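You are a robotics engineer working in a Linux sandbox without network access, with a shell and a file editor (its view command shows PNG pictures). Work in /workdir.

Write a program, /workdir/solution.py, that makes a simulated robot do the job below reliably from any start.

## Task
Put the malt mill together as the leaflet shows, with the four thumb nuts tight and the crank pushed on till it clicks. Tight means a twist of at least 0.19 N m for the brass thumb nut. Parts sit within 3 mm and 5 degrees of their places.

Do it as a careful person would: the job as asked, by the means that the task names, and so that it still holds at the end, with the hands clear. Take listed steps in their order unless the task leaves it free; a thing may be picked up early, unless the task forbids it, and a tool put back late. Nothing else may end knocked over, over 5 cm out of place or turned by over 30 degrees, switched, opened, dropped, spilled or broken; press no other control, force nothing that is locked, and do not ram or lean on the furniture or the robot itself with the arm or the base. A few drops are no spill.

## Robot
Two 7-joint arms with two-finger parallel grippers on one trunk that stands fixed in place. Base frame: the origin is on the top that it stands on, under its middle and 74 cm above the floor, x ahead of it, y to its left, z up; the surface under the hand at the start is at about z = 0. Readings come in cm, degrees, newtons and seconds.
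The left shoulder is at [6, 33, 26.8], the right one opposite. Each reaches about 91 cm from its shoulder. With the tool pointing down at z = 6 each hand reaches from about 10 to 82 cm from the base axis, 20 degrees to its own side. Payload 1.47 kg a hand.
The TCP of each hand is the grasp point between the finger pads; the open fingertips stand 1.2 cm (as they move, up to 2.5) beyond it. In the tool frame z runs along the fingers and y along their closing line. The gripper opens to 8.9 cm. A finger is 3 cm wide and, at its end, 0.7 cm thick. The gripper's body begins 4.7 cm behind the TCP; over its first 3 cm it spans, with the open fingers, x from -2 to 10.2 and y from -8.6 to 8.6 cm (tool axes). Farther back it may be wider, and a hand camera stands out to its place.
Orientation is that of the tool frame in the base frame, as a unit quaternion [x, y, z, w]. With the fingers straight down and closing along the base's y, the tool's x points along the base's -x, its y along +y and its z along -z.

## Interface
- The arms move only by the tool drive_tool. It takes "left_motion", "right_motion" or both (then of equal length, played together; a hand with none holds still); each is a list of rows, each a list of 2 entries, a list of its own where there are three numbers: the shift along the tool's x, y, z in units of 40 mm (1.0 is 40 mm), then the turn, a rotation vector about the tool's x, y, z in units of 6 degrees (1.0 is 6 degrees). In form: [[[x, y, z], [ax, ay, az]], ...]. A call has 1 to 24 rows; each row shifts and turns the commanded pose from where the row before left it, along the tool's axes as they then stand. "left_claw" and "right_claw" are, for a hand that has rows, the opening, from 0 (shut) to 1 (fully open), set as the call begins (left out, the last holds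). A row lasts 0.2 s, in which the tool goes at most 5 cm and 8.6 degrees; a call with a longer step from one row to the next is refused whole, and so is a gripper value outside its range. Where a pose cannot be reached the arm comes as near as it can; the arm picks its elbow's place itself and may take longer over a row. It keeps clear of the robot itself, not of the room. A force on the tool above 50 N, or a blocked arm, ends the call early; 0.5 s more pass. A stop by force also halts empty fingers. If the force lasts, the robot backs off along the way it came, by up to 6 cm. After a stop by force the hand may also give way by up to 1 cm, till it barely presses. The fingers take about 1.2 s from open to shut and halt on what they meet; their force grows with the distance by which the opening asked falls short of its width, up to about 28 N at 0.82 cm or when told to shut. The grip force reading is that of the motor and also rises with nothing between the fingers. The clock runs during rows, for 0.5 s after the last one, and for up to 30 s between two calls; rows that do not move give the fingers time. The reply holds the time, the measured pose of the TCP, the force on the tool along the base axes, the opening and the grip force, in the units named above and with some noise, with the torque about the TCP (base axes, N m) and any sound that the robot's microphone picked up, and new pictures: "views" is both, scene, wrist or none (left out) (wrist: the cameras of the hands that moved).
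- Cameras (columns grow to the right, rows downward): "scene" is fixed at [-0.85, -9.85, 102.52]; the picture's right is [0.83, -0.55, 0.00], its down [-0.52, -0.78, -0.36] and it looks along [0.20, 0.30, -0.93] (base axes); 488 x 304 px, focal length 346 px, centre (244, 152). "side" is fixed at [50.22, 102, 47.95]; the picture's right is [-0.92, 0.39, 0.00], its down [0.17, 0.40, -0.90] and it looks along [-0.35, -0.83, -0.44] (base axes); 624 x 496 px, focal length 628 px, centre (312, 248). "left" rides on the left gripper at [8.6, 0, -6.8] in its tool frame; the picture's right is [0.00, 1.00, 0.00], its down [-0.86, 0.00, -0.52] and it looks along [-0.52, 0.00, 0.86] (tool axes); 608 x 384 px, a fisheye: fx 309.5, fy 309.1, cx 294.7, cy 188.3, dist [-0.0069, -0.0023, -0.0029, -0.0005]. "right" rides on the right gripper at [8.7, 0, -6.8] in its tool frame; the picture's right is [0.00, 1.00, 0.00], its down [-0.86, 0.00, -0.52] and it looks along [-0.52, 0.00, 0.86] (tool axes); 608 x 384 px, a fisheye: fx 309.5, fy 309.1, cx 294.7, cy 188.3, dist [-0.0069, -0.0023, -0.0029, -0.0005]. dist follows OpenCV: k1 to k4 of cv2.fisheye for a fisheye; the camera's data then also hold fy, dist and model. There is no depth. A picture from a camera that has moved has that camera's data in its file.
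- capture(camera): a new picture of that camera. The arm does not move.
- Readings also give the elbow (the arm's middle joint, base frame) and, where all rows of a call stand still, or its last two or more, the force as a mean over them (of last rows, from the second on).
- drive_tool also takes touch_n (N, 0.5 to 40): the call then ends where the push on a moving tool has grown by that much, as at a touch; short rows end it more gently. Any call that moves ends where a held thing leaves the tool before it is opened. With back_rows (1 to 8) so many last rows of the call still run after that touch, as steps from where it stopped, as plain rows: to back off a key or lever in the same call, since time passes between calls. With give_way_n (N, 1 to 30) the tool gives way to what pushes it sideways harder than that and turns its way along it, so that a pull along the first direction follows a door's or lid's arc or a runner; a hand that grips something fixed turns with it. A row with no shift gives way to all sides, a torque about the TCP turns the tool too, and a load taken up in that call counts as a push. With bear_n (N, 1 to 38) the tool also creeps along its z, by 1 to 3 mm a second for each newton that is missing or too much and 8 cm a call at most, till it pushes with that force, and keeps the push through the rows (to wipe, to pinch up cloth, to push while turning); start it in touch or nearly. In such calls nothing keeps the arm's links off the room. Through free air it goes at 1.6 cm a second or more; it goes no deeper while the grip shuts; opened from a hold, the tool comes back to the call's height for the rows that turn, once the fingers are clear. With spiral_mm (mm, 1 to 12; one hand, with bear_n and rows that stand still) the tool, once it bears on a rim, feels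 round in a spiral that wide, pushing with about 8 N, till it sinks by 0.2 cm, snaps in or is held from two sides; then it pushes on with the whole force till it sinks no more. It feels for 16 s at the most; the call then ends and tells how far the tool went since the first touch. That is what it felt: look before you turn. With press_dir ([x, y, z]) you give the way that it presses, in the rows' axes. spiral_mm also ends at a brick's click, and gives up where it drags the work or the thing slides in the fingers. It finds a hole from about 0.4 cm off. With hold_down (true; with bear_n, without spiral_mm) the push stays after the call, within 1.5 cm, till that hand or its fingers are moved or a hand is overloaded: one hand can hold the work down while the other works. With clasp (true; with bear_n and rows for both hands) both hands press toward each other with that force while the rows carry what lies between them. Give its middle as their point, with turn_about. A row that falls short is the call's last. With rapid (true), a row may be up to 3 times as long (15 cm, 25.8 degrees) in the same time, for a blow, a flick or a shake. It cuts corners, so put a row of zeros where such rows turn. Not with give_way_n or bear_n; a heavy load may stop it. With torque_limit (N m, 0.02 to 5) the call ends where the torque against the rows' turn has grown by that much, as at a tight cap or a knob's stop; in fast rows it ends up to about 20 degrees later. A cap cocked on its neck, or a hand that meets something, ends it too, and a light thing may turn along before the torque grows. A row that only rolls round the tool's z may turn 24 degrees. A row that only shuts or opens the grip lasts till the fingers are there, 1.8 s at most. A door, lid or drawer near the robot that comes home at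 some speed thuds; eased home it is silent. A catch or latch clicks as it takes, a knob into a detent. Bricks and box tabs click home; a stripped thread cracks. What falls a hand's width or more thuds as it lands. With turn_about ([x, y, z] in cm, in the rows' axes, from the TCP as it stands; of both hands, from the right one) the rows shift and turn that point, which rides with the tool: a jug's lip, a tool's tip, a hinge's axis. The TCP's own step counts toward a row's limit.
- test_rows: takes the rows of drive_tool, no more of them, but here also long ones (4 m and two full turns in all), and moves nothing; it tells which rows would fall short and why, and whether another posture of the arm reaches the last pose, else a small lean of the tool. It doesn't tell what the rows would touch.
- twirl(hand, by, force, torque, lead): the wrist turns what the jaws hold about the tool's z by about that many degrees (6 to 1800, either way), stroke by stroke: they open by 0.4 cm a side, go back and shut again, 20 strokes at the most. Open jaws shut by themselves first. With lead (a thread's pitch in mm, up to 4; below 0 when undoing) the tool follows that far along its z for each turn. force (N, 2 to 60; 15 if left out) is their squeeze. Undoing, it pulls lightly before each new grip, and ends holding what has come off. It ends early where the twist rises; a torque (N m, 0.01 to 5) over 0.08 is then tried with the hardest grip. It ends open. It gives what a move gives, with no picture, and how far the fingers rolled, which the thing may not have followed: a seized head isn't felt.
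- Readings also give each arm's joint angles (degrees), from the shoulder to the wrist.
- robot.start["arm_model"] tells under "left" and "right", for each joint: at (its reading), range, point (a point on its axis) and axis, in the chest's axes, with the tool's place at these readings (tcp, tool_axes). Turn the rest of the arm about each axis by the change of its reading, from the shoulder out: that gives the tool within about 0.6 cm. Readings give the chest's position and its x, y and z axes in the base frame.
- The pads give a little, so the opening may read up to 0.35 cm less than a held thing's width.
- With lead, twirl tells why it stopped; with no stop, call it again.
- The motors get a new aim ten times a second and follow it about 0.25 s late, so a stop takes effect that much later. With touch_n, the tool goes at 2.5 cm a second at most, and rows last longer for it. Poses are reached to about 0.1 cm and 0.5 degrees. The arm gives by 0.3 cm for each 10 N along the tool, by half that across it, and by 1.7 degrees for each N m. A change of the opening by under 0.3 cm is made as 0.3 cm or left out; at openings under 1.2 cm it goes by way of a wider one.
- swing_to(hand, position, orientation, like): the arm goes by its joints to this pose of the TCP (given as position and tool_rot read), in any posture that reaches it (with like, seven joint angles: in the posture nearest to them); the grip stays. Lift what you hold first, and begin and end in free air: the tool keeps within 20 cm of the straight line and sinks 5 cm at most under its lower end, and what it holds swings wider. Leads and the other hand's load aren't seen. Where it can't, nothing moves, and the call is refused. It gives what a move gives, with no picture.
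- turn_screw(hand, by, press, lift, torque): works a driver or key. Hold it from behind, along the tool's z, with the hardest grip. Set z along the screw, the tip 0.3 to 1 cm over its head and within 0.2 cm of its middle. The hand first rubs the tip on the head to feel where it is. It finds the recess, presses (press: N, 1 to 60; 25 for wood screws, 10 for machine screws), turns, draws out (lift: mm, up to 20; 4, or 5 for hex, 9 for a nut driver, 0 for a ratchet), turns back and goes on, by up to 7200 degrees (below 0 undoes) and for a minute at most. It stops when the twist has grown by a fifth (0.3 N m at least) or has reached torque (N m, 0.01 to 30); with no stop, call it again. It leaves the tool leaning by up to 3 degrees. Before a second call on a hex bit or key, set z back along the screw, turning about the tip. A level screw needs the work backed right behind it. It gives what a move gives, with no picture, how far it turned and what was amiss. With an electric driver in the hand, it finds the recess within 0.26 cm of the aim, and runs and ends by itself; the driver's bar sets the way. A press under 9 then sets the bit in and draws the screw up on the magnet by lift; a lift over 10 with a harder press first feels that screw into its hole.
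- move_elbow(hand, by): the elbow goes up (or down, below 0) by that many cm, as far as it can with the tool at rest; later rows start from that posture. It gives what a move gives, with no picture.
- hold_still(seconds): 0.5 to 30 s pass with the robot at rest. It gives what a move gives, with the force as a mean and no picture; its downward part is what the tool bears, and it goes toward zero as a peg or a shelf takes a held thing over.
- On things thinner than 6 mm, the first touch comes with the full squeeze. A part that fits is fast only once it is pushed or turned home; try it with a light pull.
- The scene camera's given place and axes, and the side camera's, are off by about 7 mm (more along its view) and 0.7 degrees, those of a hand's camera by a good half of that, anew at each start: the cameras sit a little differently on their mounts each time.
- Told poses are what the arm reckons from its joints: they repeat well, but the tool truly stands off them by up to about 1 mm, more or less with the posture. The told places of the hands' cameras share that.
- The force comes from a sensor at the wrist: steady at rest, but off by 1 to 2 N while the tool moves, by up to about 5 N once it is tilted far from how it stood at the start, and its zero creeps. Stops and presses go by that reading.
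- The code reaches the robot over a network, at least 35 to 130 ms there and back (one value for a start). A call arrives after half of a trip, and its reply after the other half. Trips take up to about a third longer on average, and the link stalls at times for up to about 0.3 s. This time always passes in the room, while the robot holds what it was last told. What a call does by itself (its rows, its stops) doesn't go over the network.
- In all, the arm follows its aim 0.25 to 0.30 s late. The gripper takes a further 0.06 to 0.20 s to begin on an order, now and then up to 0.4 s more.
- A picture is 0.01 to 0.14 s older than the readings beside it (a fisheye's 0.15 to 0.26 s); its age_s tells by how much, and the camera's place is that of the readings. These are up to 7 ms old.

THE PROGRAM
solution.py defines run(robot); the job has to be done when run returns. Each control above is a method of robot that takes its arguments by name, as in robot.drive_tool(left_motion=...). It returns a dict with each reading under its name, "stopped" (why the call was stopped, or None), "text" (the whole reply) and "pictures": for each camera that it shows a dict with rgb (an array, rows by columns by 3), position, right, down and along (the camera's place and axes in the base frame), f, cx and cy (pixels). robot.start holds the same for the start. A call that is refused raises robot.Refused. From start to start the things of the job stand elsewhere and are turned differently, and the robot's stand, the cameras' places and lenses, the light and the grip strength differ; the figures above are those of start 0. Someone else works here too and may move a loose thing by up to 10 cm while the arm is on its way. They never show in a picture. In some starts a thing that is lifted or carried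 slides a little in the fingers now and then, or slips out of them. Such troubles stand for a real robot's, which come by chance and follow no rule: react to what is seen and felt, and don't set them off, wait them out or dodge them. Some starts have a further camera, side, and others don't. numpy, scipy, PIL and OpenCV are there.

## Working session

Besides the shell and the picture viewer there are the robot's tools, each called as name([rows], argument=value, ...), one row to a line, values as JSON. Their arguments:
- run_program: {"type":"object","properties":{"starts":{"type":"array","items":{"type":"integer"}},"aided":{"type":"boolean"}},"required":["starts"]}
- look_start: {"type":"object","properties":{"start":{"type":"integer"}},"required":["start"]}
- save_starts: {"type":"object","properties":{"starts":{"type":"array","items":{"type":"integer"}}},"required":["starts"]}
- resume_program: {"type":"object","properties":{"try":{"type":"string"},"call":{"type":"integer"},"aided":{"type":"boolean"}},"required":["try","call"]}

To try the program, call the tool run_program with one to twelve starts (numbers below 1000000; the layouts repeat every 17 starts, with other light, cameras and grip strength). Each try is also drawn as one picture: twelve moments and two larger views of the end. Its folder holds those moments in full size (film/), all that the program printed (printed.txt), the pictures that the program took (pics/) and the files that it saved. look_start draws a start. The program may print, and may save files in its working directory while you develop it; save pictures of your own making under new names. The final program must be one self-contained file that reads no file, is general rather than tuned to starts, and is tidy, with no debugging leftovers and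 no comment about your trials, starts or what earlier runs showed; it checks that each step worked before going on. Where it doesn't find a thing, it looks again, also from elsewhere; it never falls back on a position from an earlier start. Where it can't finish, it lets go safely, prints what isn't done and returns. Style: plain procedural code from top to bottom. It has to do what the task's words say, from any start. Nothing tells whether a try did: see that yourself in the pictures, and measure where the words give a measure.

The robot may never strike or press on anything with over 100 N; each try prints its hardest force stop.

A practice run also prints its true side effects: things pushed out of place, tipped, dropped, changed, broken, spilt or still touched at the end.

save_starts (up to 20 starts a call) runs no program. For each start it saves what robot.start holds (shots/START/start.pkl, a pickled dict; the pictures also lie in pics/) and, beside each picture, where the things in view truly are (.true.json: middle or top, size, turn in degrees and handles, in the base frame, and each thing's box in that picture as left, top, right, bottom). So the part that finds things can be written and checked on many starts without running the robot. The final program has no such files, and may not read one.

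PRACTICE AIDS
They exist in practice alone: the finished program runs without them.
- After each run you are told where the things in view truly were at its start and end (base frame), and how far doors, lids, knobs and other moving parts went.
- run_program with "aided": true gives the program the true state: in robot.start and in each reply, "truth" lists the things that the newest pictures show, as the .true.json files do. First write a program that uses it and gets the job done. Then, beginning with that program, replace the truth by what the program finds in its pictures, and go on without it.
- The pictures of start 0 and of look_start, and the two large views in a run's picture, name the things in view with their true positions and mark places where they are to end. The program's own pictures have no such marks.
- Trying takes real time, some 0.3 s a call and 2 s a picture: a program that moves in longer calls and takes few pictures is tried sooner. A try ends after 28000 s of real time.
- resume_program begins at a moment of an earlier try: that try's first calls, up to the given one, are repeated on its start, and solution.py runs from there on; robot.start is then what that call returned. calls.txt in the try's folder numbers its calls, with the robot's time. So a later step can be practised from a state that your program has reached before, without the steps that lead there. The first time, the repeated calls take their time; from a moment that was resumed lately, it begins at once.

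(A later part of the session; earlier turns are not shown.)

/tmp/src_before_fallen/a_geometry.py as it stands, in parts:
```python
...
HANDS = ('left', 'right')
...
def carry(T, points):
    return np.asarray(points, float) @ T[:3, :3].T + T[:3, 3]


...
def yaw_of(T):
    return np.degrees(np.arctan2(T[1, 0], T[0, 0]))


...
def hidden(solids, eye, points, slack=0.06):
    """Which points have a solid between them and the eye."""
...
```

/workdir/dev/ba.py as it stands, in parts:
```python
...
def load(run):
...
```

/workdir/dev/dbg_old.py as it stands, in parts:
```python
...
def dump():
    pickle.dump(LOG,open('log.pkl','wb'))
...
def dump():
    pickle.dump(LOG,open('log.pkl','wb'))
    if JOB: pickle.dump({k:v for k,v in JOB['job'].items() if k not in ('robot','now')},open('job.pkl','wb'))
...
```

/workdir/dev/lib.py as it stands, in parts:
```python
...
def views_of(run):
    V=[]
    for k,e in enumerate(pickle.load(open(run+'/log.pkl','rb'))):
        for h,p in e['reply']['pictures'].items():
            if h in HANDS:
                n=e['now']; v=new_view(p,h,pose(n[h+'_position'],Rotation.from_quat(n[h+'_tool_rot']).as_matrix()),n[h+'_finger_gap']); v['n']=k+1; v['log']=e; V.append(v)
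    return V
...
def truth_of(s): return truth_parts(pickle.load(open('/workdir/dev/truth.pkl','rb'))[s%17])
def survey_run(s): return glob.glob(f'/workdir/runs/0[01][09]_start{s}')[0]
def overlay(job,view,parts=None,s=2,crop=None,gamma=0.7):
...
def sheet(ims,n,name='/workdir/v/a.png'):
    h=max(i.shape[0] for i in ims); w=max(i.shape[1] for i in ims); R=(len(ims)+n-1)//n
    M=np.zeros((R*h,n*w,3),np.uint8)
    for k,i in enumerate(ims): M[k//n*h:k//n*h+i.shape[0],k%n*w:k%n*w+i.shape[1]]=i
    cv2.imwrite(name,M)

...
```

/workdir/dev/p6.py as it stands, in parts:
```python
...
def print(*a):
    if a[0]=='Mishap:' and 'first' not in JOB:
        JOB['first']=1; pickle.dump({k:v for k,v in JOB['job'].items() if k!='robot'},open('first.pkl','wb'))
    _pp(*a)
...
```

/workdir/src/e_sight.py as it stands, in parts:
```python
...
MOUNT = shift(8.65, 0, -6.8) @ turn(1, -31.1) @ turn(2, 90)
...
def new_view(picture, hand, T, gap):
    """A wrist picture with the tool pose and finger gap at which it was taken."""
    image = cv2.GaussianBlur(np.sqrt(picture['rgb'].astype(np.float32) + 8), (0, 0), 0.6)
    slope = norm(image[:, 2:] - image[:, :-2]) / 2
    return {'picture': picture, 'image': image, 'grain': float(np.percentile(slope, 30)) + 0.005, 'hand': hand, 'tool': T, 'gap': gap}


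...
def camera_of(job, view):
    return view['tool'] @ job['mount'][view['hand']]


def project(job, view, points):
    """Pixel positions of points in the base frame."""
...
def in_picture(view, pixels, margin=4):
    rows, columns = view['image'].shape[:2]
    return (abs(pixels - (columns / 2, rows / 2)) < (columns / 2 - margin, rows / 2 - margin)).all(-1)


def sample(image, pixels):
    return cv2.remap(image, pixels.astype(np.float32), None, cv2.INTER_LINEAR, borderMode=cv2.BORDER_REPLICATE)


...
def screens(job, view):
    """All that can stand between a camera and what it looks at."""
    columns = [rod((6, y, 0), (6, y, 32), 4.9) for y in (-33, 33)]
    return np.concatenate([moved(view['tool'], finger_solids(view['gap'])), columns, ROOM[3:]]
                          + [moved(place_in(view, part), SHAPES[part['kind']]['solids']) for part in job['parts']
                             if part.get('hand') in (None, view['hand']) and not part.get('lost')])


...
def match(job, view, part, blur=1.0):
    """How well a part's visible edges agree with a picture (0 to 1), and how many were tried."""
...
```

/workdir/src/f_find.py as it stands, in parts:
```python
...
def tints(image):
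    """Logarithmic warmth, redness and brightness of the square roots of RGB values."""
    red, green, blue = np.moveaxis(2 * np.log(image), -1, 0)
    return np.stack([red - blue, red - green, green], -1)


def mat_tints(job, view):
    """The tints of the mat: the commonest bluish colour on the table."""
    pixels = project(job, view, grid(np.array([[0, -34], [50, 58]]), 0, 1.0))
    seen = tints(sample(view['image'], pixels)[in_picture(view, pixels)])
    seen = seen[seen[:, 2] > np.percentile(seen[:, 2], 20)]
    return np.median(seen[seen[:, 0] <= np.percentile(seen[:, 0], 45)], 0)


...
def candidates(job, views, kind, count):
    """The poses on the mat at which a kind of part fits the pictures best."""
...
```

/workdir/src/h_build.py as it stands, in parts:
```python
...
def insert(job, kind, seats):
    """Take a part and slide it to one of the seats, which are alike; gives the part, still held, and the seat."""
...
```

```bash
cd /workdir && cat src/h_build.py; cat dev/dbg.py dev/res.py; cat dev/lib.py
```

```text
# ---------------------------------------------------------------- building the mill

UPWARD, OUTWARD = np.array([0, 0, 1.0]), np.array([1.0, 0, 0])
SLIPS = combinations(np.arange(-1.5, 1.51, 0.15), [0], np.arange(-0.6, 1.1, 0.2), [0], np.arange(-21, 22, 3), [0])
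TIGHTENING_TORQUE, STROKE, NUT_OPEN = 0.28, 258, 3.6
HOLDS = [(x, 6.4 * side, 90 * side + aside) for x in (-3, 0, 3) for side in SIDES for aside in (-25, 25)] + [(-7.7, y, 180) for y in (-5, 5)]
HUB_GIVE, HUB_STEP = np.array([0.06, 0, 0, 0, 1.5, 1.5]), np.array([0.3, 0, 0, 0, 1, 1])

# For each kind: the way back from its seat, how far back it is lined up, how far back it may be let go, and the touch force.
FITTING = {'block': (UPWARD, 6.6, 0, 8), 'idler': (UPWARD, 5, 0, 8), 'drive': (UPWARD, 5, 0, 8), 'bar': (UPWARD, 4.4, 1.4, 8),
           'nut': (UPWARD, 2.3, 0.1, 4), 'hopper': (UPWARD, 2.4, 0, 4), 'crank': (OUTWARD, 2.8, 0.2, 4)}


def sight_frame(job, view):
    """Correct the frame's pose by a picture."""
    frame = job['frame']
    before = frame['pose'] = level(frame, frame['pose'])
    refine(job, [view], [(frame, LYING)], blurs=(5, 3, 1.8, 1.1, 0.8))
    if match(job, view, frame)[0] < FAIR_MATCH:
        frame.update(pose=before, lost=True)
        raise Stuck('the frame is not where it was')


def line_up(job, part, place):
    """Bring a held part to a pose in the mill's frame, by pictures that show both."""
    wobble = 3 if part['name'] in ('hopper', 'crank') else 0.4
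    for _ in range(5):
        view = look(job, part['hand'])
        if search(job, view, part, (0.3, 0.04, 0.1, wobble, 3, 0.4), SLIPS) < FAIR_MATCH:
            raise Stuck(f"the {part['kind']} is not clearly seen between the fingers")
        sight_frame(job, view)
        goal = job['frame']['pose'] @ place
        distance, angle = apart(held_pose(job, part), goal)
        if not bring(job, part, goal, step=0.5, touch_n=6):
            raise Stuck(f"the {part['kind']} cannot be lined up")
        part['unloaded'] = job['now']
        if distance < 0.2 and angle < 1.5:
            return


def insert(job, kind, seats):
    """Take a part and slide it to one of the seats, which are alike; gives the part, still held, and the seat."""
    frame, (back, start, end, force) = job['frame'], FITTING[kind]
    ways = [[frame['pose'] @ shift(*back * distance) @ seat for distance in (start + 3, end)] for seat in seats]
    part, plan = plan_fitting(job, kind, ways)
    seat = next(seat for seat, way in zip(seats, ways) if way is plan['way'])
    take(job, part, plan)
    lift_and_carry(job, part, plan['to'])
    hand = plan['hand']

    def slide_home():
        glide(job, hand, frame['pose'] @ shift(*back * (end - 0.3)) @ seat @ inv(part['in hand']), step=0.4, touch_n=force)
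        return back @ (inv(frame['pose']) @ held_pose(job, part) - seat)[:3, 3] < end + 0.4 or not is_gripped(job, hand, part)

    def feel_round():
        ahead = -back @ (inv(tool(job, hand)) @ frame['pose'])[:3, :3].T
        drive(job, hand, [np.zeros(6)], bear_n=force + 1, spiral_mm=4, press_dir=ahead.tolist())
        return back @ (inv(frame['pose']) @ held_pose(job, part) - seat)[:3, 3] < end + 0.4 or slide_home()

    for _ in range(3):
        line_up(job, part, shift(*back * start) @ seat)
        if slide_home() or feel_round():
            return part, seat
        bring(job, part, frame['pose'] @ shift(*back * (start + 1)) @ seat)
    raise Stuck(f'the {kind} does not go onto its seat')


def mount_part(job, kind, seats):
    """Put a part on the mill and see that it stays there."""
    part, seat = insert(job, kind, seats)
    hand = part['hand']
    let_go(job, part)
    for again in (False, True):
        part['pose'] = job['frame']['pose'] @ seat
        views = pictures_of(job, hand, [(part['pose'][:3, 3], range(0, 360, 45))], (24, 30)) if again else [look(job, hand)]
        refine(job, views, [(part, (0.1, 0.1, 0.2, 1, 1, 1))])
        if views and match(job, views[0], part)[0] > 0.3:
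            part.update({'on': job['frame'], 'seat': seat, 'fitted by': hand})
            return
    lose(part)
    raise Stuck(f'the {kind} is not seen on its seat')


def mounted(job, kind, spot):
    return next(part for part in job['parts'] if part['kind'] == kind and part.get('on') and norm(part['seat'][:2, 3] - spot) < 0.1)


def press_bar(job, spot):
    """Press a bar down beside its pin with the shut fingers, until it is felt to lie on its block."""
    bar = mounted(job, 'bar', spot)
    hand = bar['fitted by']
    park(job, OTHER[hand])
    set_gap(job, hand, 0)
    for y in (2.4, -2.4, 2.4):
        touches = [pose_of(bar) @ shift(0, y, 1.6 + fingertip(0)) @ turn(2, yaw) @ DOWN for yaw in (90, 270)]
        go_to_any(job, hand, [(shift(z=5) @ T, 0) for T in touches])
        T = min(touches, key=lambda T: apart(tool(job, hand), T)[1])
        glide(job, hand, shift(z=-0.4) @ T, step=0.4, touch_n=6)
        height = tool(job, hand)[2, 3] - T[2, 3]
        glide(job, hand, shift(z=5) @ T)
        if abs(height) < 0.25:
            return
    raise Stuck('a bar does not lie on its block')


def roll(job, hand, angle, gap, sink, **options):
    """Set the fingers, move a little along the tool's z and roll about it."""
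    count = int(abs(angle) / 23.5) + 1
    rows = [np.zeros(6), np.eye(6)[2] * sink] + [np.eye(6)[5] * angle / count] * count
    return drive(job, hand, rows, **{hand + '_claw': gap / FULL_GAP}, **options)


def wind_back(job, hand, sink=0.0):
    """With open fingers, roll the wrist back so far that it has room for a whole stroke."""
    roll(job, hand, -140 - joints(job, hand)[6] * JOINT_SIGN[hand][6], NUT_OPEN, sink)


def tighten(job, spot):
    """Spin a nut down its stud, then twist it tight."""
    nut = mounted(job, 'nut', spot)
    hand, height = nut['fitted by'], BAR_TOP + 0.85 + fingertip(WIDTH['nut'])

    def round_nut(rise):
        return shift(*carry(job['frame']['pose'], (*spot, height + rise))) @ turn(2, yaw_of(tool(job, hand)) + 180) @ DOWN

    park(job, OTHER[hand])
    go_to_any(job, hand, [(round_nut(5) @ S, 0) for S in ALL_TURNS])
    wind_back(job, hand)
    sight_frame(job, look(job, hand))
    if not glide(job, hand, round_nut(0), step=0.5, touch_n=6):
        raise Stuck('the fingers cannot get round a nut')
    for _ in range(14):
        stopped = roll(job, hand, STROKE, 0, 0.13, torque_limit=0.07)['stopped']
        if not is_gripped(job, hand, nut):
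            raise Stuck('a nut is not between the fingers')
        wind_back(job, hand, -0.13)
        glide(job, hand, round_nut(0))
        if stopped:
            if 'torque asked for' in (call(job, 'twirl', hand=hand, by=240, lead=1, torque=TIGHTENING_TORQUE)['stopped'] or ''):
                glide(job, hand, round_nut(HOVER))
                nut['seat'] = shift(*spot, BAR_TOP)
                return
            wind_back(job, hand)
            glide(job, hand, round_nut(0))
    raise Stuck('a nut has not come tight')


def hold_mill(job, hand):
    """Press the shut fingers on the frame's base so that the mill stands fast."""
    set_gap(job, hand, 0)
    balls, solids, choices = tool_balls(job, hand), obstacles(job), []
    for (x, y, outward), lean, roll in itertools.product(HOLDS, (25, 35, 50), range(0, 360, 90)):
        T = job['frame']['pose'] @ shift(x, y, BASE_TOP + 1.8) @ turn(2, outward) @ turn(1, lean) @ DOWN @ turn(2, roll) @ shift(z=-fingertip(0))
        way = [T @ shift(z=-HOVER), T, shift(z=-0.5) @ T]
        if tool_room(solids, way, balls) > 0.2:
            choices.append((*best_posture(job, hand, way, balls), T))
    posture, _, T = min(choices, key=lambda choice: choice[1], default=[None] * 3)
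    if posture is None:
        raise Stuck(f'the {hand} arm cannot hold the mill')
    travel(job, hand, posture)
    glide(job, hand, T, step=0.5, touch_n=6)
    drive(job, hand, [np.zeros(6)] * 12, bear_n=18, press_dir=(-T[2, :3]).tolist(), hold_down=True)


def load_on_hub(job, crank):
    """The force and moment that the crank meets at its hub, in the mill's axes, and the hub's pose in these axes."""
    hand = crank['hand']
    hub = pose(carry(held_pose(job, crank), (0.9, 0, 0)), job['frame']['pose'][:3, :3])
    force, torque = [np.subtract(job['now'][hand + key], crank['unloaded'][hand + key]) for key in ('_contact_force', '_ft_torque')]
    moment = torque + np.cross(tool(job, hand)[:3, 3] - hub[:3, 3], force) / 100
    return np.r_[force @ hub[:3, :3], moment @ hub[:3, :3]], hub


def bear_on_hub(job, crank, pushes):
    """Step towards each push along the shaft, giving way to what would cock the hub; stops at a click and tells of it."""
    for push in pushes:
        check_grip(job, crank)
        load, hub = load_on_hub(job, crank)
        step = np.clip((load - np.eye(6)[0] * push) * HUB_GIVE, -HUB_STEP, HUB_STEP)
        seen = inv(tool(job, crank['hand'])) @ hub
        if 'snap' in drive(job, crank['hand'], [untwist(seen @ twist(step) @ inv(seen))])['text']:
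            return True
    return False


def mount_crank(job):
    """Push the crank onto the drive shaft until it clicks, and try it with a light pull."""
    crank, seat = insert(job, 'crank', [shift(9.4, -SEAT_Y, AXIS_Z)])
    helper = OTHER[crank['hand']]
    try:
        hold_mill(job, helper)
    except Stuck as mishap:
        print('Mishap:', mishap)
    clicked = bear_on_hub(job, crank, np.linspace(8, 29, 24))
    bear_on_hub(job, crank, [-4] * 12)
    glide(job, helper, tool(job, helper) @ shift(z=-HOVER))
    if not clicked or load_on_hub(job, crank)[0][0] > -2:
        bring(job, crank, shift(*4 * job['frame']['pose'][:3, 0]) @ held_pose(job, crank), step=0.4)
        raise Stuck('the crank has not clicked home')
    let_go(job, crank)
    crank.update(on=job['frame'], seat=seat @ turn(0, -90 if crank['kind'] == 'crank' else 90))


# ---------------------------------------------------------------- the whole job

def free_hands(job):
    """Lay back whatever a hand still holds, and bring the hands into free air."""
    for hand in HANDS:
        part = held_by(job, hand)
        if part:
            set_gap(job, hand, 0)
            if not is_gripped(job, hand, part):
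                part['pose'] = level(part, held_pose(job, part))
                lose(part)
            elif part is job['frame']:
                set_down(job, part, level(part, held_pose(job, part)))
            else:
                travel(job, hand, part['taken from'])
                set_down(job, part, part['pose'])
        if tool_room(obstacles(job), [tool(job, hand)], tool_balls(job, hand)) < 2:
            set_gap(job, hand, gap_of(job, hand) + OPENING)
            glide(job, hand, tool(job, hand) @ shift(z=-HOVER))


def persist(job, step, *arguments):
    """Do a step, putting things right after each mishap; tells whether it was done."""
    for attempt in range(6):
        try:
            if attempt:
                free_hands(job)
            if attempt and step is not survey:
                seek(job)
            step(job, *arguments)
            return True
        except (Stuck, job['robot'].Refused) as mishap:
            print('Mishap:', mishap)
    return False


def plan_of_work():
    """The leaflet's steps in their order: what each achieves, its function and its arguments."""
    studs = [(x * PLATE_X, y * STUD_Y) for x, y in ((-1, -1), (1, 1), (1, -1), (-1, 1))]
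    steps = [('parts found', survey), ('frame set up', set_up_frame)]
    steps += [('bearing block', mount_part, 'block', [shift(x, 0, PLATE_TOP) @ S for S in HALF_TURNS]) for x in both(PLATE_X)]
    steps += [('idler roller', mount_part, 'idler', [shift(0, SEAT_Y, AXIS_Z) @ S for S in HALF_TURNS]),
              ('drive roller', mount_part, 'drive', [shift(0, -SEAT_Y, AXIS_Z) @ turn(0, 52)])]
    for x in both(PLATE_X):
        steps += [('bearing bar', mount_part, 'bar', [shift(x, 0, BLOCK_TOP) @ S for S in HALF_TURNS]),
                  ('bar pressed down', press_bar, (x, 0))]
    steps += [('thumb nut', mount_part, 'nut', [shift(*stud, THREAD_TOP) @ S for S in ALL_TURNS]) for stud in studs]
    steps += [('nut tightened', tighten, stud) for stud in studs]
    return steps + [('hopper', mount_part, 'hopper', [shift(z=BAR_TOP) @ S for S in HALF_TURNS]), ('crank', mount_crank)]


def withdraw(job):
    free_hands(job)
    for hand in HANDS:
        park(job, hand)


def run(robot):
    kinds = ['frame', 'leaflet', 'hopper', 'drive', 'idler', 'cradle', 'crank'] + ['block', 'bar'] * 2 + ['nut'] * 4
    parts = [{'name': kind, 'kind': kind, 'pose': shift(28, 15), 'lost': True, 'tried grips': [], 'tried places': []} for kind in kinds]
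    job = {'robot': robot, 'now': robot.start, 'room': np.concatenate([ROOM, UNSEEN]), 'parts': parts, 'frame': parts[0]}
    steps = plan_of_work()
    while steps and persist(job, *steps[0][1:]):
        steps.pop(0)
    try:
        withdraw(job)
    except (Stuck, robot.Refused) as mishap:
        print('Mishap:', mishap)
    print('Not done: ' + ', '.join(step[0] for step in steps) if steps else 'The mill is put together.')


import pickle, time, sys, traceback, copy
np.set_printoptions(precision=2, suppress=True, linewidth=200)
LOG=[]; JOB={}; TRACE=[]
def tr(*a):
    n=JOB['job']['now'].get('t',0) if JOB else 0
    TRACE.append('%4d %5.0f '%(len(LOG),n)+' '.join(('%.2f'%x if isinstance(x,(float,np.floating)) else str(x)) for x in a))
    if len(TRACE)%20==0: open('trace.txt','w').write('\n'.join(TRACE)+'\n')
def who(k=2): return sys._getframe(k).f_code.co_name
_call=call
def call(job, control, **a):
    t0=time.time(); JOB['job']=job
    try: r=_call(job, control, **a)
    except job['robot'].Refused as e:
        tr('REFUSED',control,str(e)[:80],'from',np.round(joints(job,a.get('hand','left'))),'to',np.round(a.get('like',0)),np.round(a.get('position',0))); raise
    LOG.append(dict(control=control,args=a,reply=r,now=job['now'],real=time.time()-t0,job=copy.deepcopy({k:v for k,v in job.items() if k not in ('robot','now')})))
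    h=a.get('hand') or ('left' if 'left_motion' in a else 'right')
    if r.get('stopped'): tr('  STOP',r['stopped'][:110],'F',r[h+'_contact_force'],'T',r[h+'_ft_torque'])
    for l in r['text'].split('\n'):
        if l.strip() and not l.startswith(('left_','right_','t:','chest','taken','left joints','right joints','stopped')) and control not in('capture','test_rows'): tr('  text:',l[:300])
    if control=='test_rows' and 'fall short' in r['text']: tr('  test:',r['text'][:200])
    return r
def wrapped(name,after):
    f=globals()[name]
    def g(*a,**k):
        t0=time.process_time(); c=who(); r=f(*a,**k); after(c,time.process_time()-t0,r,*a,**k); return r
    globals()[name]=g
wrapped('match',lambda c,t,r,job,view,part,**k: c in('search','belief','<listcomp>','label_side') or tr('  match',c,part['kind'],r[0],r[1],*(['off',untwist(inv(job['frame']['pose'])@part['pose'])] if c=='mount_part' else [part['pose'][:3,3],'%.1f'%yaw_of(part['pose'])])))
wrapped('search',lambda c,t,r,job,view,part,*a: tr('  search',part['kind'],r,untwist(part['in hand']@JOB['grip']) if part.get('hand') else part['pose'][:3,3]))
wrapped('belief',lambda c,t,r,job,views,part: c=='survey' and tr('  belief',part['kind'],r))
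wrapped('label_side',lambda c,t,r,*a: tr('  label',r))
wrapped('find',lambda c,t,r,job,views,kind,*a: tr('  find',c,kind,*[('LOST' if p.get('lost') else p['pose'][:2,3]) for p in job['parts'] if p['kind']==kind and not p.get('on')]))
wrapped('choose_work_place',lambda c,t,r,job: tr('  work place',r[:2,3],'%.0f'%yaw_of(r),'%.1fs'%t))
def _plan(c,t,r,job,part,*a,**k):
    if c!='can_take': tr('  plan',c,part['kind'],part['pose'][:2,3],r and (r['hand'],round(r['cost']),'pitch %.0f'%np.degrees(np.arccos(-r['grip'][2,2].clip(-1,1))),r['way'][-1][:2,3].round(1)),'%.1fs'%t)
wrapped('plan_move',_plan)
def _took(c,t,r,job,part,plan): JOB['grip']=plan['grip']; tr('  took',part['kind'],plan['hand'],gap_of(job,plan['hand']),job['now'][plan['hand']+'_grip_force'])
wrapped('take',_took)
def _ins(c,t,r,job,*a):
    p,seat=r; h=p['hand']; tr('  inserted',untwist(inv(seat)@inv(job['frame']['pose'])@held_pose(job,p)),'F',job['frame']['pose'][:3,:3].T@force_on(job,h),'T',job['now'][h+'_ft_torque'])
wrapped('insert',_ins)
wrapped('roll',lambda c,t,r,job,hand,angle,*a,**k: angle>0 and tr('  roll',angle,'F',r[hand+'_contact_force'],'T',r[hand+'_ft_torque'],'q7',joints(job,hand)[6],'z',tool(job,hand)[2,3],'gap',gap_of(job,hand)))
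wrapped('find_path',lambda c,t,r,job,hand,goal,m: (t>1 or m<3) and tr('  path',hand,m,r and len(r),'%.1fs'%t))
wrapped('identify',lambda c,t,r,job,views,part,area: tr('  identify',len(views),part['kind'],r,part['pose'][:3,3],'%.0f'%yaw_of(part['pose']),'%.1fs'%t))
wrapped('glide',lambda c,t,r,job,hand,goal,**k: c=='press_bar' and k and tr('  pressed z',tool(job,hand)[2,3]-goal[2,3]-0.4))
wrapped('load_on_hub',lambda c,t,r,job,crank: tr('  load',r[0],carry(inv(job['frame']['pose']),r[1][:3,3]),gap_of(job,crank['hand'])))
wrapped('hold_mill',lambda c,t,r,job,hand: tr('  hold',hand,force_on(job,hand),carry(inv(job['frame']['pose']),tool(job,hand)[:3,3]),'%.1fs'%t))
_persist=persist
def persist(job,step,*a):
    JOB['job']=job; tr('STEP',step.__name__,a[0] if a else ''); JOB.setdefault('steps',[]).append(len(LOG))
    r=_persist(job,step,*a)
    if step is survey: tr('  mount',*[untwist(inv(MOUNT)@job['mount'][h]) for h in HANDS],'mat end',job.get('mat end'))
    return r
_print=print
def print(*a): tr('PRINT',*a); _print('#%d'%len(LOG),*a)
_run=run
def run(robot):
    try: _run(robot)
    except Exception: _print(traceback.format_exc()[-1500:]); tr(traceback.format_exc())
    finally:
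        open('trace.txt','w').write('\n'.join(TRACE)+'\n'); pickle.dump(LOG,open('log.pkl','wb'))

def resumed(robot,run,n):
    L=pickle.load(open(f'/workdir/runs/{run}/log.pkl','rb'))
    job=L[n]['job']; job.update(robot=robot,now=robot.start,frame=job['parts'][0]); JOB['job']=job
    return job
def guarded(f):
    def g(robot):
        try: f(robot)
        except Exception: _print(traceback.format_exc()[-1500:]); tr(traceback.format_exc())
        finally:
            open('trace.txt','w').write('\n'.join(TRACE)+'\n'); pickle.dump(LOG,open('log.pkl','wb'))
    return g
import glob,pickle,sys,time,json
for f in sorted(glob.glob('/workdir/src/*.py')): exec(compile(open(f).read(),f,'exec'))
np.set_printoptions(precision=3,suppress=True,linewidth=170)
def views_of(run):
    V=[]
    for k,e in enumerate(pickle.load(open(run+'/log.pkl','rb'))):
        for h,p in e['reply']['pictures'].items():
            if h in HANDS:
                n=e['now']; v=new_view(p,h,pose(n[h+'_position'],Rotation.from_quat(n[h+'_tool_rot']).as_matrix()),n[h+'_finger_gap']); v['n']=k+1; v['log']=e; V.append(v)
    return V
def truth_parts(things):
    out=[]
    for t in things:
        T=shift(*t['centre'][:2])@turn(2,t['yaw']); n=t['name']
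        if 'frame' in n: out.append(dict(kind='frame',pose=T))
        elif 'bearing block' in n: out.append(dict(kind='block',pose=T))
        elif 'bearing bar' in n: out.append(dict(kind='bar',pose=T))
        elif 'thumb nut' in n: out.append(dict(kind='nut',pose=T))
        elif 'hopper' in n: out.append(dict(kind='hopper',pose=T))
        elif 'cradle' in n: out.append(dict(kind='cradle',pose=T))
        elif 'idler' in n: out.append(dict(kind='idler',pose=T@turn(2,90)@shift(z=2.2)))
        elif 'drive roller' in n: out.append(dict(kind='drive',pose=T@turn(2,90)@shift(-1.2,0,2.2)))
        elif 'crank' in n: out.append(dict(kind='crank',pose=T@shift(-3.7,4.6,1.2)@turn(2,-90)))
        elif 'leaflet' in n: out.append(dict(kind='leaflet',pose=T@turn(2,90)@shift(-9.65)))
    return out
def truth_of(s): return truth_parts(pickle.load(open('/workdir/dev/truth.pkl','rb'))[s%17])
def survey_run(s): return glob.glob(f'/workdir/runs/0[01][09]_start{s}')[0]
def overlay(job,view,parts=None,s=2,crop=None,gamma=0.7):
    im=cv2.resize(view['picture']['rgb'][...,::-1],None,fx=s,fy=s,interpolation=cv2.INTER_CUBIC); im=(255*(im/255.)**gamma).astype(np.uint8)
    S=screens(job,view); al=[]
    for part in parts or [p for p in job['parts'] if not p.get('on') and p.get('hand') in (None,view['hand'])]:
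        _,px,n=outline(job,view,part,S)
        if len(px)<2: continue
        o,c=edges_near(view,px,n,3); q=(c*np.exp(-0.5*o**2)).max(1); al.append(px)
        for p,g in zip(px,q): cv2.circle(im,tuple(np.round(((p+0.5)*s-0.5)*16).astype(int)),14,(0,255,0) if g>0.4 else (0,0,255),-1,cv2.LINE_AA,4)
    if crop and al:
        al=np.concatenate(al); a=((al.min(0)-crop)*s).clip(0).astype(int); b=((al.max(0)+crop)*s).astype(int); im=im[a[1]:b[1],a[0]:b[0]]
    return im[::-1,::-1].copy()
def sheet(ims,n,name='/workdir/v/a.png'):
    h=max(i.shape[0] for i in ims); w=max(i.shape[1] for i in ims); R=(len(ims)+n-1)//n
    M=np.zeros((R*h,n*w,3),np.uint8)
    for k,i in enumerate(ims): M[k//n*h:k//n*h+i.shape[0],k%n*w:k%n*w+i.shape[1]]=i
    cv2.imwrite(name,M)

def topview(job,title='',k=4.6):
    im=np.full((int(80*k),int(112*k),3),235,np.uint8); P=lambda p: np.round(np.c_[(74-p[:,1])*k,(70-p[:,0])*k]).astype(np.int32)
    col=dict(frame=(0,120,200),nut=(0,170,220),block=(0,90,160),bar=(0,0,0),crank=(0,0,220),hopper=(120,120,120),cradle=(100,160,200),leaflet=(200,100,0),idler=(150,80,80),drive=(200,0,150))
    for c,r in (((6,33),6.5),((6,-33),6.5),((0,0),4.8)): cv2.circle(im,tuple(map(int,P(np.array([c]))[0])),int(r*k),(90,90,90),-1)
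    if 'mat end' in job: cv2.polylines(im,[P(np.array([[-10,job['mat end']],[70,job['mat end']]]))],False,(0,150,0),1)
    for p in job['parts']:
        T=held_pose(job,p) if p.get('hand') else pose_of(p)
        for q in P(carry(T,SHAPES[p['kind']]['edges'][:,:3])): cv2.circle(im,tuple(map(int,q)),1,col[p['kind']],-1)
        if p['kind']=='frame': cv2.polylines(im,[P(carry(T,[(0,0,0),(20,0,0)]))],False,(0,0,255),1)
    for h in HANDS:
        if 'now' in job: cv2.polylines(im,[P(forward(h,joints(job,h))[0])],False,(0,160,0),2)
    cv2.putText(im,title,(5,18),0,0.6,(0,0,0),2); cv2.rectangle(im,(0,0),im.shape[1::-1],(0,0,0),1); return im
```

```bash
cd /workdir && head -70 runs/022_start127/trace.txt | cut -c1-220; cat dev/ed.py; cat dev/tr.sh; ls dev; ls runs
```

```text
   0     0 STEP survey 
  24    51   belief frame 0.75
  24    51   find survey leaflet [44.5  27.04]
  24    51   find survey hopper [37.82 59.92]
  24    51   find survey drive [14.78  3.69]
  24    51   find survey idler [21.74  3.72]
  24    51   find survey cradle [18.15  3.67]
  24    51   find survey crank [28.42  0.29]
  24    51   find survey block [ 6.67 40.75] [ 7.3  20.57]
  24    51   find survey bar [36.44 45.05] LOST
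  24    51   find survey nut [32.62  7.31] [28.85 12.5 ] [43.08  0.8 ] [-1.8   7.43]
  24    51   label -7.18
  28    85   identify 1 bar on end 0.32 [17.69 10.22  6.26] -6 3.4s
  30    96   identify 1 bar on its side 0.50 [18.39 22.99  0.78] -64 3.5s
  35   108   identify 2 bar on its side 0.52 [ 7.36 20.84  0.45] -90 6.8s
  35   108   mount [ 0.01 -0.1   0.08  0.13  0.02 -0.35] [-0.05  0.17 -0.39 -0.23 -0.29 -0.01] mat end 66.75
  35   108 STEP set_up_frame 
  35   108   work place [32. 21.] -78 7.9s
  35   108   plan plan_relocation nut [28.86 12.49] ('left', 7, 'pitch 0', array([28. , -8.5])) 1.0s
  40   132   match take nut 0.73 60 [28.71 12.47 -0.01] 150.1
  43   135   match take nut 0.84 60 [28.7  12.46 -0.01] 150.2
  45   138   took nut left 2.55 27.70
  62   157   match relocate nut 0.82 60 [27.98 -8.56 -0.  ] 150.1
  62   157   plan plan_relocation frame [26.55 27.13] ('right', 16, 'pitch 0', array([32., 21.])) 0.5s
  68   171   match take frame 0.70 397 [26.63 27.19  0.02] 116.2
  71   174   match take frame 0.70 364 [26.64 27.18  0.03] 116.1
  73   177   took frame right 1.60 27.50
  90   202   match relocate frame 0.81 395 [32.07 20.94 -0.03] -77.6
  90   202 STEP mount_part block
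  90   202   plan plan_fitting block [ 6.68 40.77] None 0.1s
  90   202   plan plan_fitting block [ 7.3  20.58] None 0.0s
  90   202   plan plan_relocation block [ 6.68 40.77] None 0.5s
  90   202   plan plan_relocation block [ 6.68 40.77] ('left', 46, 'pitch 45', array([17.5, 53. ])) 0.4s
  96   216   match take block 0.80 106 [ 6.7  40.78  0.04] 100.1
  99   219   match take block 0.75 76 [ 6.5  40.75 -0.02] 100.1
 101   223   took block left 1.60 28.00
 108   233   match relocate block 0.84 106 [17.46 52.97  0.  ] 55.2
 108   233   plan plan_fitting block [17.46 52.97] ('left', 26, 'pitch 30', array([30.8, 26.8])) 0.9s
 108   233   plan plan_fitting block [ 7.3  20.58] None 0.0s
 112   240   match take block 0.83 192 [17.73 52.85 -0.01] -124.6
 115   243   match take block 0.79 154 [17.75 52.84 -0.  ] -124.6
 117   246   took block left 1.60 28.20
 122   253   search block 0.68 [-0.12  0.01 -0.03 -0.09  0.04  0.3 ]
 122   253   match sight_frame frame 0.80 274 [31.97 20.97 -0.  ] -77.7
 124   256   search block 0.68 [-0.12  0.01 -0.03 -0.05  0.02  0.33]
 124   256   match sight_frame frame 0.78 282 [31.98 20.96  0.01] -77.8
 126   261   STOP stopped in row 18 (left hand): the force on the tool changed by as much as was asked; the commanded pose now l F [0.1, -1.3, -2.8] T [0.2, 0.05, -0.12]
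 126   261   inserted [-0.01  0.01  0.03 -0.07 -0.03  0.05] F [ 1.29 -0.17 -2.8 ] T [0.2, 0.05, -0.12]
 129   265   match mount_part block 0.73 174 off [  -5.96    0.04    8.82    0.31    0.76 -179.8 ]
 129   265 STEP mount_part block
 129   265   plan plan_fitting block [ 7.3  20.58] None 0.0s
 129   265   plan plan_relocation block [ 7.3  20.58] None 0.0s
 129   265   plan plan_relocation block [ 7.3  20.58] None 0.0s
 129   265   plan plan_relocation block [ 7.3  20.58] None 0.0s
 129   265   plan plan_relocation block [ 7.3  20.58] None 0.0s
 129   265   plan plan_relocation block [ 7.3  20.58] None 0.0s
 129   265   plan plan_relocation block [ 7.3  20.58] None 0.0s
 129   265   plan plan_relocation block [ 7.3  20.58] None 0.0s
 129   265   plan plan_relocation block [ 7.3  20.58] None 0.0s
 129   265   plan plan_relocation block [ 7.3  20.58] None 0.0s
 129   265   plan plan_relocation block [ 7.3  20.58] None 0.0s
 129   265   plan plan_relocation block [ 7.3  20.58] None 0.0s
 129   265   plan plan_relocation block [ 7.3  20.58] None 0.0s
 129   265   plan plan_relocation block [ 7.3  20.58] None 0.0s
 129   265   plan plan_relocation block [ 7.3  20.58] None 0.0s
 129   265   plan plan_relocation block [ 7.3  20.58] None 0.0s
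 129   265   plan plan_relocation block [ 7.3  20.58] None 0.0s
 129   265   plan plan_relocation block [ 7.3  20.58] None 0.0s
 129   265   plan plan_relocation block [ 7.3  20.58] None 0.0s
 129   265   plan plan_relocation block [ 7.3  20.58] None 0.0s
def sub(path, old, new, count=1):
    s=open(path).read(); assert old in s, (path, old); open(path,'w').write(s.replace(old,new,count))
def cut(path, a, b, new):
    s=open(path).read(); i=s.index(a); j=s.index(b,i) if b else len(s); open(path,'w').write(s[:i]+new+s[j:])
A,B,C,D,S,F,G,H=['/workdir/src/'+n+'.py' for n in 'a_geometry b_parts c_arm d_motion e_sight f_find g_handle h_build'.split()]
#!/bin/bash
# tr.sh run from to [grep -v pattern]
awk -v a=$2 -v b=$3 '$1>=a && $1<=b' /workdir/runs/$1/trace.txt | sed 's/stopped in row \([0-9]*\) (\([a-z]*\) hand): the force on the tool changed by as much as was asked.*F /touch r\1 F /; s/  */ /g' | grep -v "${4:-xxxx}" | cut -c1-210
__pycache__
ba.py
ba007.pkl
ba2.py
base0.py
c1.py
cam.py
carve.py
d1.py
d2.py
dbg.py
dbg_old.py
e1.py
e2.py
ed.py
f1.py
f2.py
fake.py
fakeall.sh
i1.py
job007.pkl
job_s1.pkl
job_s10.pkl
job_s11.pkl
job_s12.pkl
job_s13.pkl
job_s14.pkl
job_s15.pkl
job_s16.pkl
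job_s17.pkl
job_s2.pkl
job_s3.pkl
job_s4.pkl
job_s5.pkl
job_s6.pkl
job_s7.pkl
job_s8.pkl
job_s9.pkl
k0.py
k1.py
k2.py
kin.py
l1.py
l2.py
lay.py
lay2.py
lib.py
m1.py
m2.py
meas.py
mk.sh
mont.py
n1.py
n2.py
n3.py
p1.py
p2.py
p3.py
p4.py
p5.py
p6.py
q1.py
q2.py
q3.py
q4.py
q5.py
q6.py
q7.py
q8.py
q9.py
res.py
s1.py
s2.py
t1.py
t2.py
t3.py
t4.py
t5.py
t6.py
t7.py
t8.py
t9.py
tbl.py
tr.sh
truth.pkl
up.py
x1.py
x2.py
x3.py
x4.py
x5.py
x6.py
x7.py
x8.py
002_start1
004_start0
005_start0
006_start4
007_start0
008_start0
009_start1
009_start2
009_start3
009_start4
009_start5
009_start6
010_start10
010_start11
010_start12
010_start13
010_start14
010_start15
010_start16
010_start17
010_start7
010_start8
010_start9
011_start10
011_start12
011_start4
011_start9
012_start10
012_start12
012_start4
012_start9
013_start9
014_start4
015_start12
016_start12
017_start12
018_start102
018_start103
018_start106
018_start111
019_start121
019_start122
019_start124
019_start125
020_start124
021_start124
022_start126
022_start127
022_start129
022_start130
```

```bash
cd /workdir && cat > dev/g1.py <<'E'
import sys; sys.path.insert(0,'/workdir/dev')
from lib import *
run='/workdir/runs/022_start127'
V=views_of(run); L=pickle.load(open(run+'/log.pkl','rb'))
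job=L[25]['job']; job['frame']=job['parts'][0]
tb=[p for p in truth_of(127) if p['kind']=='bar']
print([ (p['pose'][:2,3], yaw_of(p['pose'])) for p in tb])
for p in job['parts']:
    if p['kind']=='bar' and p.get('lost'): bar=p
bar['pose']=min(tb,key=lambda p:p['pose'][0,3])['pose']; bar['lost']=False
vs=[v for v in V if v['n']<=24]
print([ (v['n'],v['hand'],match(job,v,bar)) for v in vs])
bar['lost']=True
for s,T in candidates(job,vs,'bar',8): print(round(s,3),T[:2,3],yaw_of(T))
bar['lost']=False
sheet([overlay(job,v,[bar],s=1) for v in vs if v['hand']=='left'],2)
E
python3 dev/g1.py
```

```text
[(array([36.4, 45.1]), np.float64(-117.0)), (array([10.2, 49. ]), np.float64(91.0))]
[(3, 'right', (np.float64(0.7537142105263758), 34)), (5, 'right', (0.0, 0)), (7, 'right', (0.0, 0)), (10, 'left', (np.float64(0.6897070144188866), 222)), (12, 'left', (np.float64(0.6910503265679152), 205)), (14, 'left', (np.float64(0.816478404370523), 186)), (16, 'left', (np.float64(0.6401282021200277), 222)), (18, 'left', (np.float64(0.72627368129686), 221)), (21, 'right', (np.float64(0.6681756457828532), 221)), (24, 'right', (np.float64(0.8051166393774121), 149))]
0.438 [36.375 45.125] 63.0
0.34 [31.625 19.125] 117.0
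0.339 [34.875 29.125] 26.999999999999996
0.333 [ 9.125 20.625] 0.0
0.324 [33.625 31.375] 26.999999999999996
0.316 [29.625 18.125] 114.00000000000001
0.304 [18.625 24.375] 26.999999999999996
0.299 [38.375 44.125] 63.0
```

View /workdir/v/a.png

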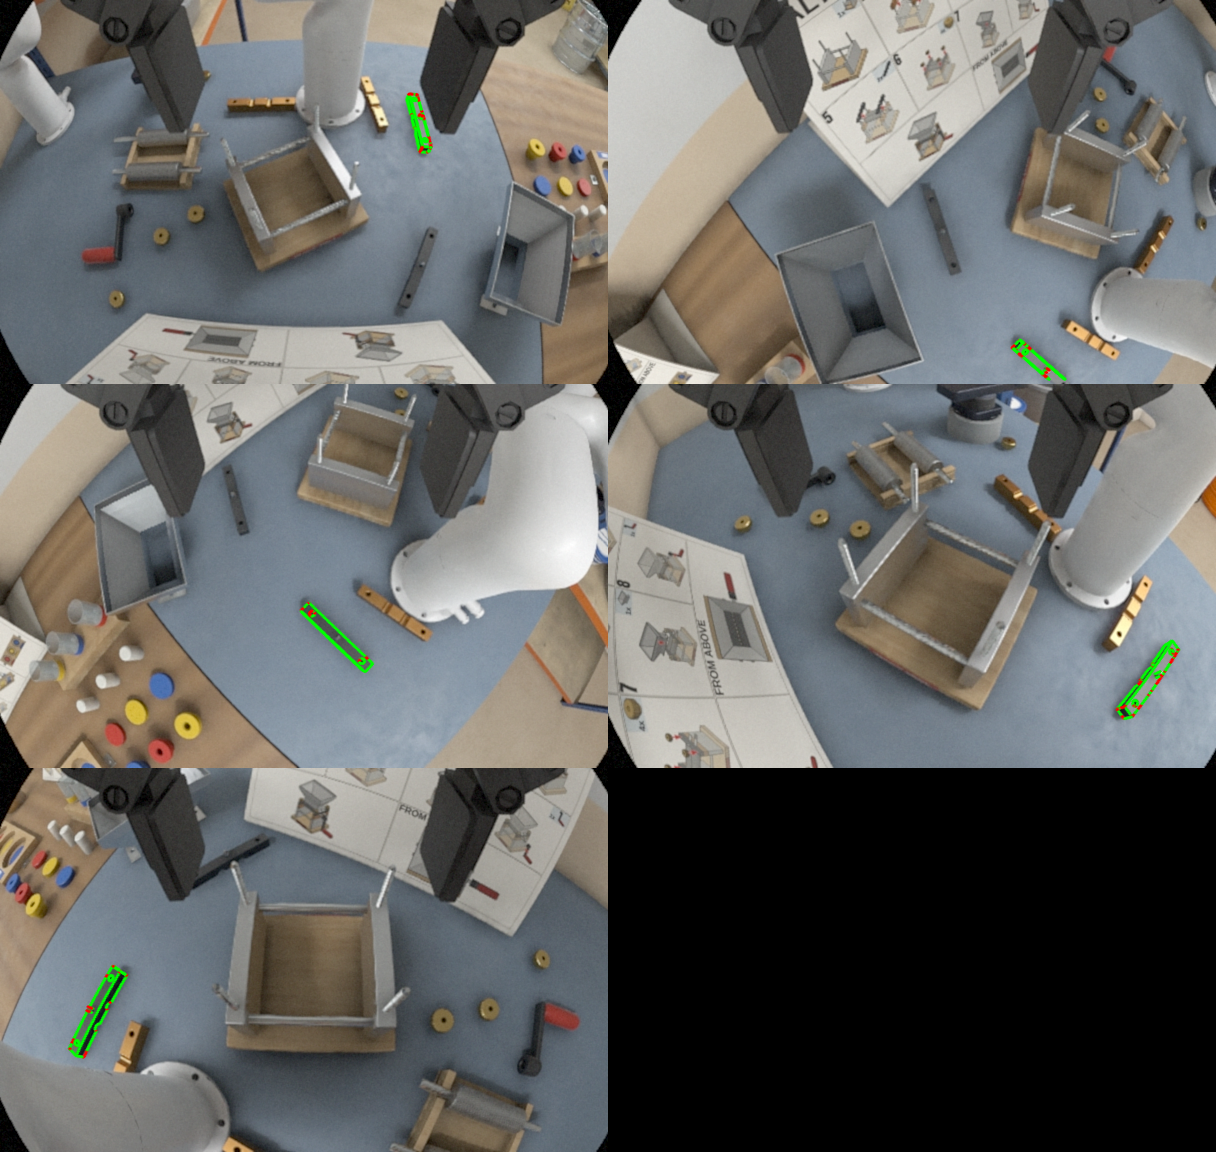

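```bash
cd /workdir && cat > dev/g2.py <<'E'
import sys; sys.path.insert(0,'/workdir/dev')
from lib import *
import re
runs=[survey_run(s) for s in range(1,18)]+sorted(glob.glob('/workdir/runs/01[89]_*')+glob.glob('/workdir/runs/022_*'))
out={}
for run in runs:
    s=int(run.split('start')[1]); 
    L=pickle.load(open(run+'/log.pkl','rb'))
    V=views_of(run)[:10]
    for v in V: v.pop('log')
    mount={h:MOUNT for h in HANDS}
    for e in L[::-1]:
        if 'job' in e and 'mount' in e['job']: mount=e['job']['mount']; break
    else:
        try: mount=pickle.load(open(f'/workdir/dev/job_s{s}.pkl','rb'))['mount']
        except Exception as ex: print('no mount',s,ex)
    out[s]=dict(views=[{k:v[k] for k in ('picture','hand','tool','gap')} for v in V],mount=mount)
    print(s,[v['n'] for v in V],flush=True)
pickle.dump(out,open('/workdir/dev/surveys.pkl','wb'))
E
python3 dev/g2.py; ls -la dev/surveys.pkl
```

```text
1 [3, 5, 7, 9, 11, 14, 16, 18, 20, 22]
2 [3, 5, 7, 9, 12, 14, 16, 18, 20]
3 [3, 5, 7, 10, 13, 15, 17, 19, 21]
4 [3, 5, 7, 9, 11, 14, 16, 18, 20, 22]
5 [3, 5, 7, 9, 11, 14, 16, 18, 20, 22]
6 [3, 5, 7, 9, 12, 14, 16, 18, 20]
7 [3, 5, 7, 9, 12, 14, 16, 18, 20]
8 [3, 5, 7, 9, 12, 14, 16, 18, 20]
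9 [3, 5, 7, 9, 11, 14, 16, 18, 20, 22]
10 [3, 5, 7, 9, 11, 14, 16, 18, 20, 22]
11 [3, 5, 7, 11, 14, 16, 18, 20, 22]
12 [3, 5, 7, 9, 11, 14, 16, 18, 20, 22]
13 [3, 5, 7, 9, 11, 14, 16, 18, 20, 22]
14 [3, 5, 7, 9, 11, 14, 16, 18, 20, 22]
15 [3, 5, 7, 9, 11, 14, 16, 18, 20, 22]
16 [3, 5, 7, 9, 11, 14, 16, 18, 20, 22]
17 [3, 5, 7, 9, 11, 14, 16, 18, 20, 22]
102 [3, 5, 7, 10, 12, 14, 16, 18, 22, 24]
103 [3, 5, 7, 10, 12, 14, 16, 18, 21, 23]
106 [3, 5, 7, 10, 12, 14, 16, 18, 22, 24]
111 [4, 6, 8, 11, 13, 15, 17, 19, 23, 25]
121 [3, 5, 7, 10, 12, 14, 16, 19, 23, 27]
122 [3, 5, 7, 10, 12, 14, 16, 18, 22, 25]
124 [4, 6, 8, 11, 13, 15, 17, 19, 23, 25]
125 [3, 5, 7, 10, 12, 14, 16, 18, 22, 25]
126 [3, 5, 7, 10, 12, 14, 16, 18, 21, 24]
127 [3, 5, 7, 10, 12, 14, 16, 18, 21, 24]
129 [4, 6, 8, 11, 13, 15, 17, 19, 23, 25]
130 [3, 5, 7, 10, 12, 14, 16, 18, 22, 25]
-rw-r--r-- 1 agent agent 199119057 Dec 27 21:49 dev/surveys.pkl
```

```bash
cd /workdir && cat > dev/g3.py <<'E'
import sys; sys.path.insert(0,'/workdir/dev')
from lib import *
S=pickle.load(open('/workdir/dev/surveys.pkl','rb'))
for s,d in S.items():
    V=[new_view(v['picture'],v['hand'],v['tool'],v['gap']) for v in d['views']]
    parts=truth_of(s); job=dict(mount=d['mount'],parts=parts)
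    line_=''
    for p in parts:
        if p['kind']!='bar': continue
        rows=[]
        for v in V:
            pts=carry(p['pose'],[(x,y,1.6) for x in (-0.3,0.3) for y in (-5.7,-3.9,-2.7,2.7,3.9,5.7)])
            px=project(job,v,pts); ok=in_picture(v,px)&~hidden(screens(job,v),camera_of(job,v)[:3,3],pts)
            if ok.sum()>6:
                t=np.median(tints(sample(v['image'],px[None]))[0][ok],0)-mat_tints(job,v); rows.append(t)
        rows=np.array(rows)
        line_+='  warm %.2f..%.2f..%.2f bright %.2f..%.2f..%.2f'%(*np.percentile(rows[:,0],(0,50,100)),*np.percentile(rows[:,2],(0,50,100)))
    print(s,line_)
E
python3 dev/g3.py
```

```text
1   warm 0.18..0.20..0.25 bright -0.74..-0.70..-0.68  warm 0.14..0.19..0.21 bright -0.92..-0.81..-0.59
2   warm 0.18..0.20..0.22 bright -0.65..-0.52..-0.08  warm 0.15..0.20..0.20 bright -0.66..-0.56..-0.37
3   warm 0.04..0.13..0.25 bright -0.81..-0.53..-0.33  warm 0.06..0.21..0.24 bright -0.80..-0.65..-0.48
4   warm 0.20..0.23..0.24 bright -0.67..-0.63..-0.34  warm 0.19..0.22..0.24 bright -0.75..-0.73..-0.67
5   warm 0.20..0.23..0.25 bright -0.72..-0.65..-0.58  warm 0.21..0.22..0.23 bright -0.80..-0.73..-0.64
6   warm 0.16..0.20..0.21 bright -0.47..-0.19..0.29  warm 0.01..0.12..0.15 bright -0.54..-0.44..-0.00
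7   warm 0.09..0.16..0.22 bright -0.56..-0.39..-0.16  warm 0.08..0.19..0.20 bright -0.68..-0.60..-0.40
8   warm 0.05..0.16..0.20 bright -0.61..-0.43..-0.31  warm 0.17..0.20..0.21 bright -0.55..0.09..0.42
9   warm 0.18..0.22..0.24 bright -0.60..-0.55..-0.38  warm 0.18..0.22..0.23 bright -0.73..-0.67..-0.57
10   warm 0.06..0.19..0.25 bright -0.91..-0.64..-0.44  warm 0.08..0.13..0.17 bright -0.94..-0.59..-0.36
11   warm 0.18..0.22..0.24 bright -0.74..-0.71..-0.63  warm 0.17..0.20..0.22 bright -0.77..-0.65..-0.51
12   warm 0.11..0.22..0.23 bright -0.66..-0.46..0.12  warm 0.19..0.23..0.25 bright -0.84..-0.80..-0.74
13   warm 0.21..0.23..0.26 bright -0.74..-0.62..-0.48  warm 0.19..0.20..0.23 bright -0.84..-0.64..-0.36
14   warm 0.07..0.20..0.24 bright -0.86..-0.76..-0.35  warm 0.03..0.16..0.20 bright -0.99..-0.66..-0.32
15   warm 0.09..0.23..0.25 bright -0.86..-0.71..-0.48  warm 0.08..0.17..0.20 bright -0.73..-0.53..-0.10
16   warm 0.14..0.22..0.24 bright -0.75..-0.67..-0.40  warm 0.05..0.17..0.21 bright -0.76..-0.49..-0.24
17   warm 0.20..0.21..0.24 bright -0.69..-0.64..-0.32  warm 0.18..0.19..0.20 bright -0.72..-0.68..-0.24
102   warm 0.22..0.24..0.25 bright -0.68..-0.56..-0.09  warm 0.18..0.21..0.22 bright -0.73..-0.61..-0.12
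103   warm 0.22..0.23..0.24 bright -0.67..-0.66..-0.61  warm 0.19..0.21..0.22 bright -0.93..-0.81..-0.45
106   warm 0.22..0.24..0.24 bright -0.68..-0.58..-0.37  warm 0.21..0.22..0.25 bright -0.76..-0.71..-0.69
111   warm 0.21..0.24..0.26 bright -0.60..-0.53..-0.20  warm 0.21..0.23..0.25 bright -0.63..-0.54..-0.23
121   warm 0.20..0.23..0.24 bright -0.57..-0.49..-0.11  warm 0.20..0.20..0.21 bright -0.63..-0.54..-0.44
122   warm 0.22..0.24..0.25 bright -0.69..-0.62..-0.39  warm 0.18..0.23..0.25 bright -0.74..-0.69..-0.64
124   warm 0.22..0.24..0.26 bright -0.77..-0.67..-0.64  warm 0.21..0.22..0.23 bright -0.81..-0.72..-0.71
125   warm 0.21..0.22..0.24 bright -0.55..-0.03..0.38  warm 0.16..0.19..0.20 bright -0.69..-0.59..-0.11
126   warm 0.20..0.23..0.23 bright -0.59..-0.46..-0.04  warm 0.22..0.22..0.25 bright -0.65..-0.61..-0.53
127   warm 0.19..0.22..0.24 bright -0.63..-0.55..-0.28  warm 0.20..0.21..0.22 bright -0.48..0.21..0.42
129   warm 0.22..0.24..0.27 bright -0.75..-0.68..-0.48  warm 0.20..0.21..0.24 bright -0.88..-0.78..-0.47
130   warm 0.22..0.24..0.25 bright -0.70..-0.65..-0.58  warm 0.18..0.22..0.24 bright -0.73..-0.63..-0.56
```

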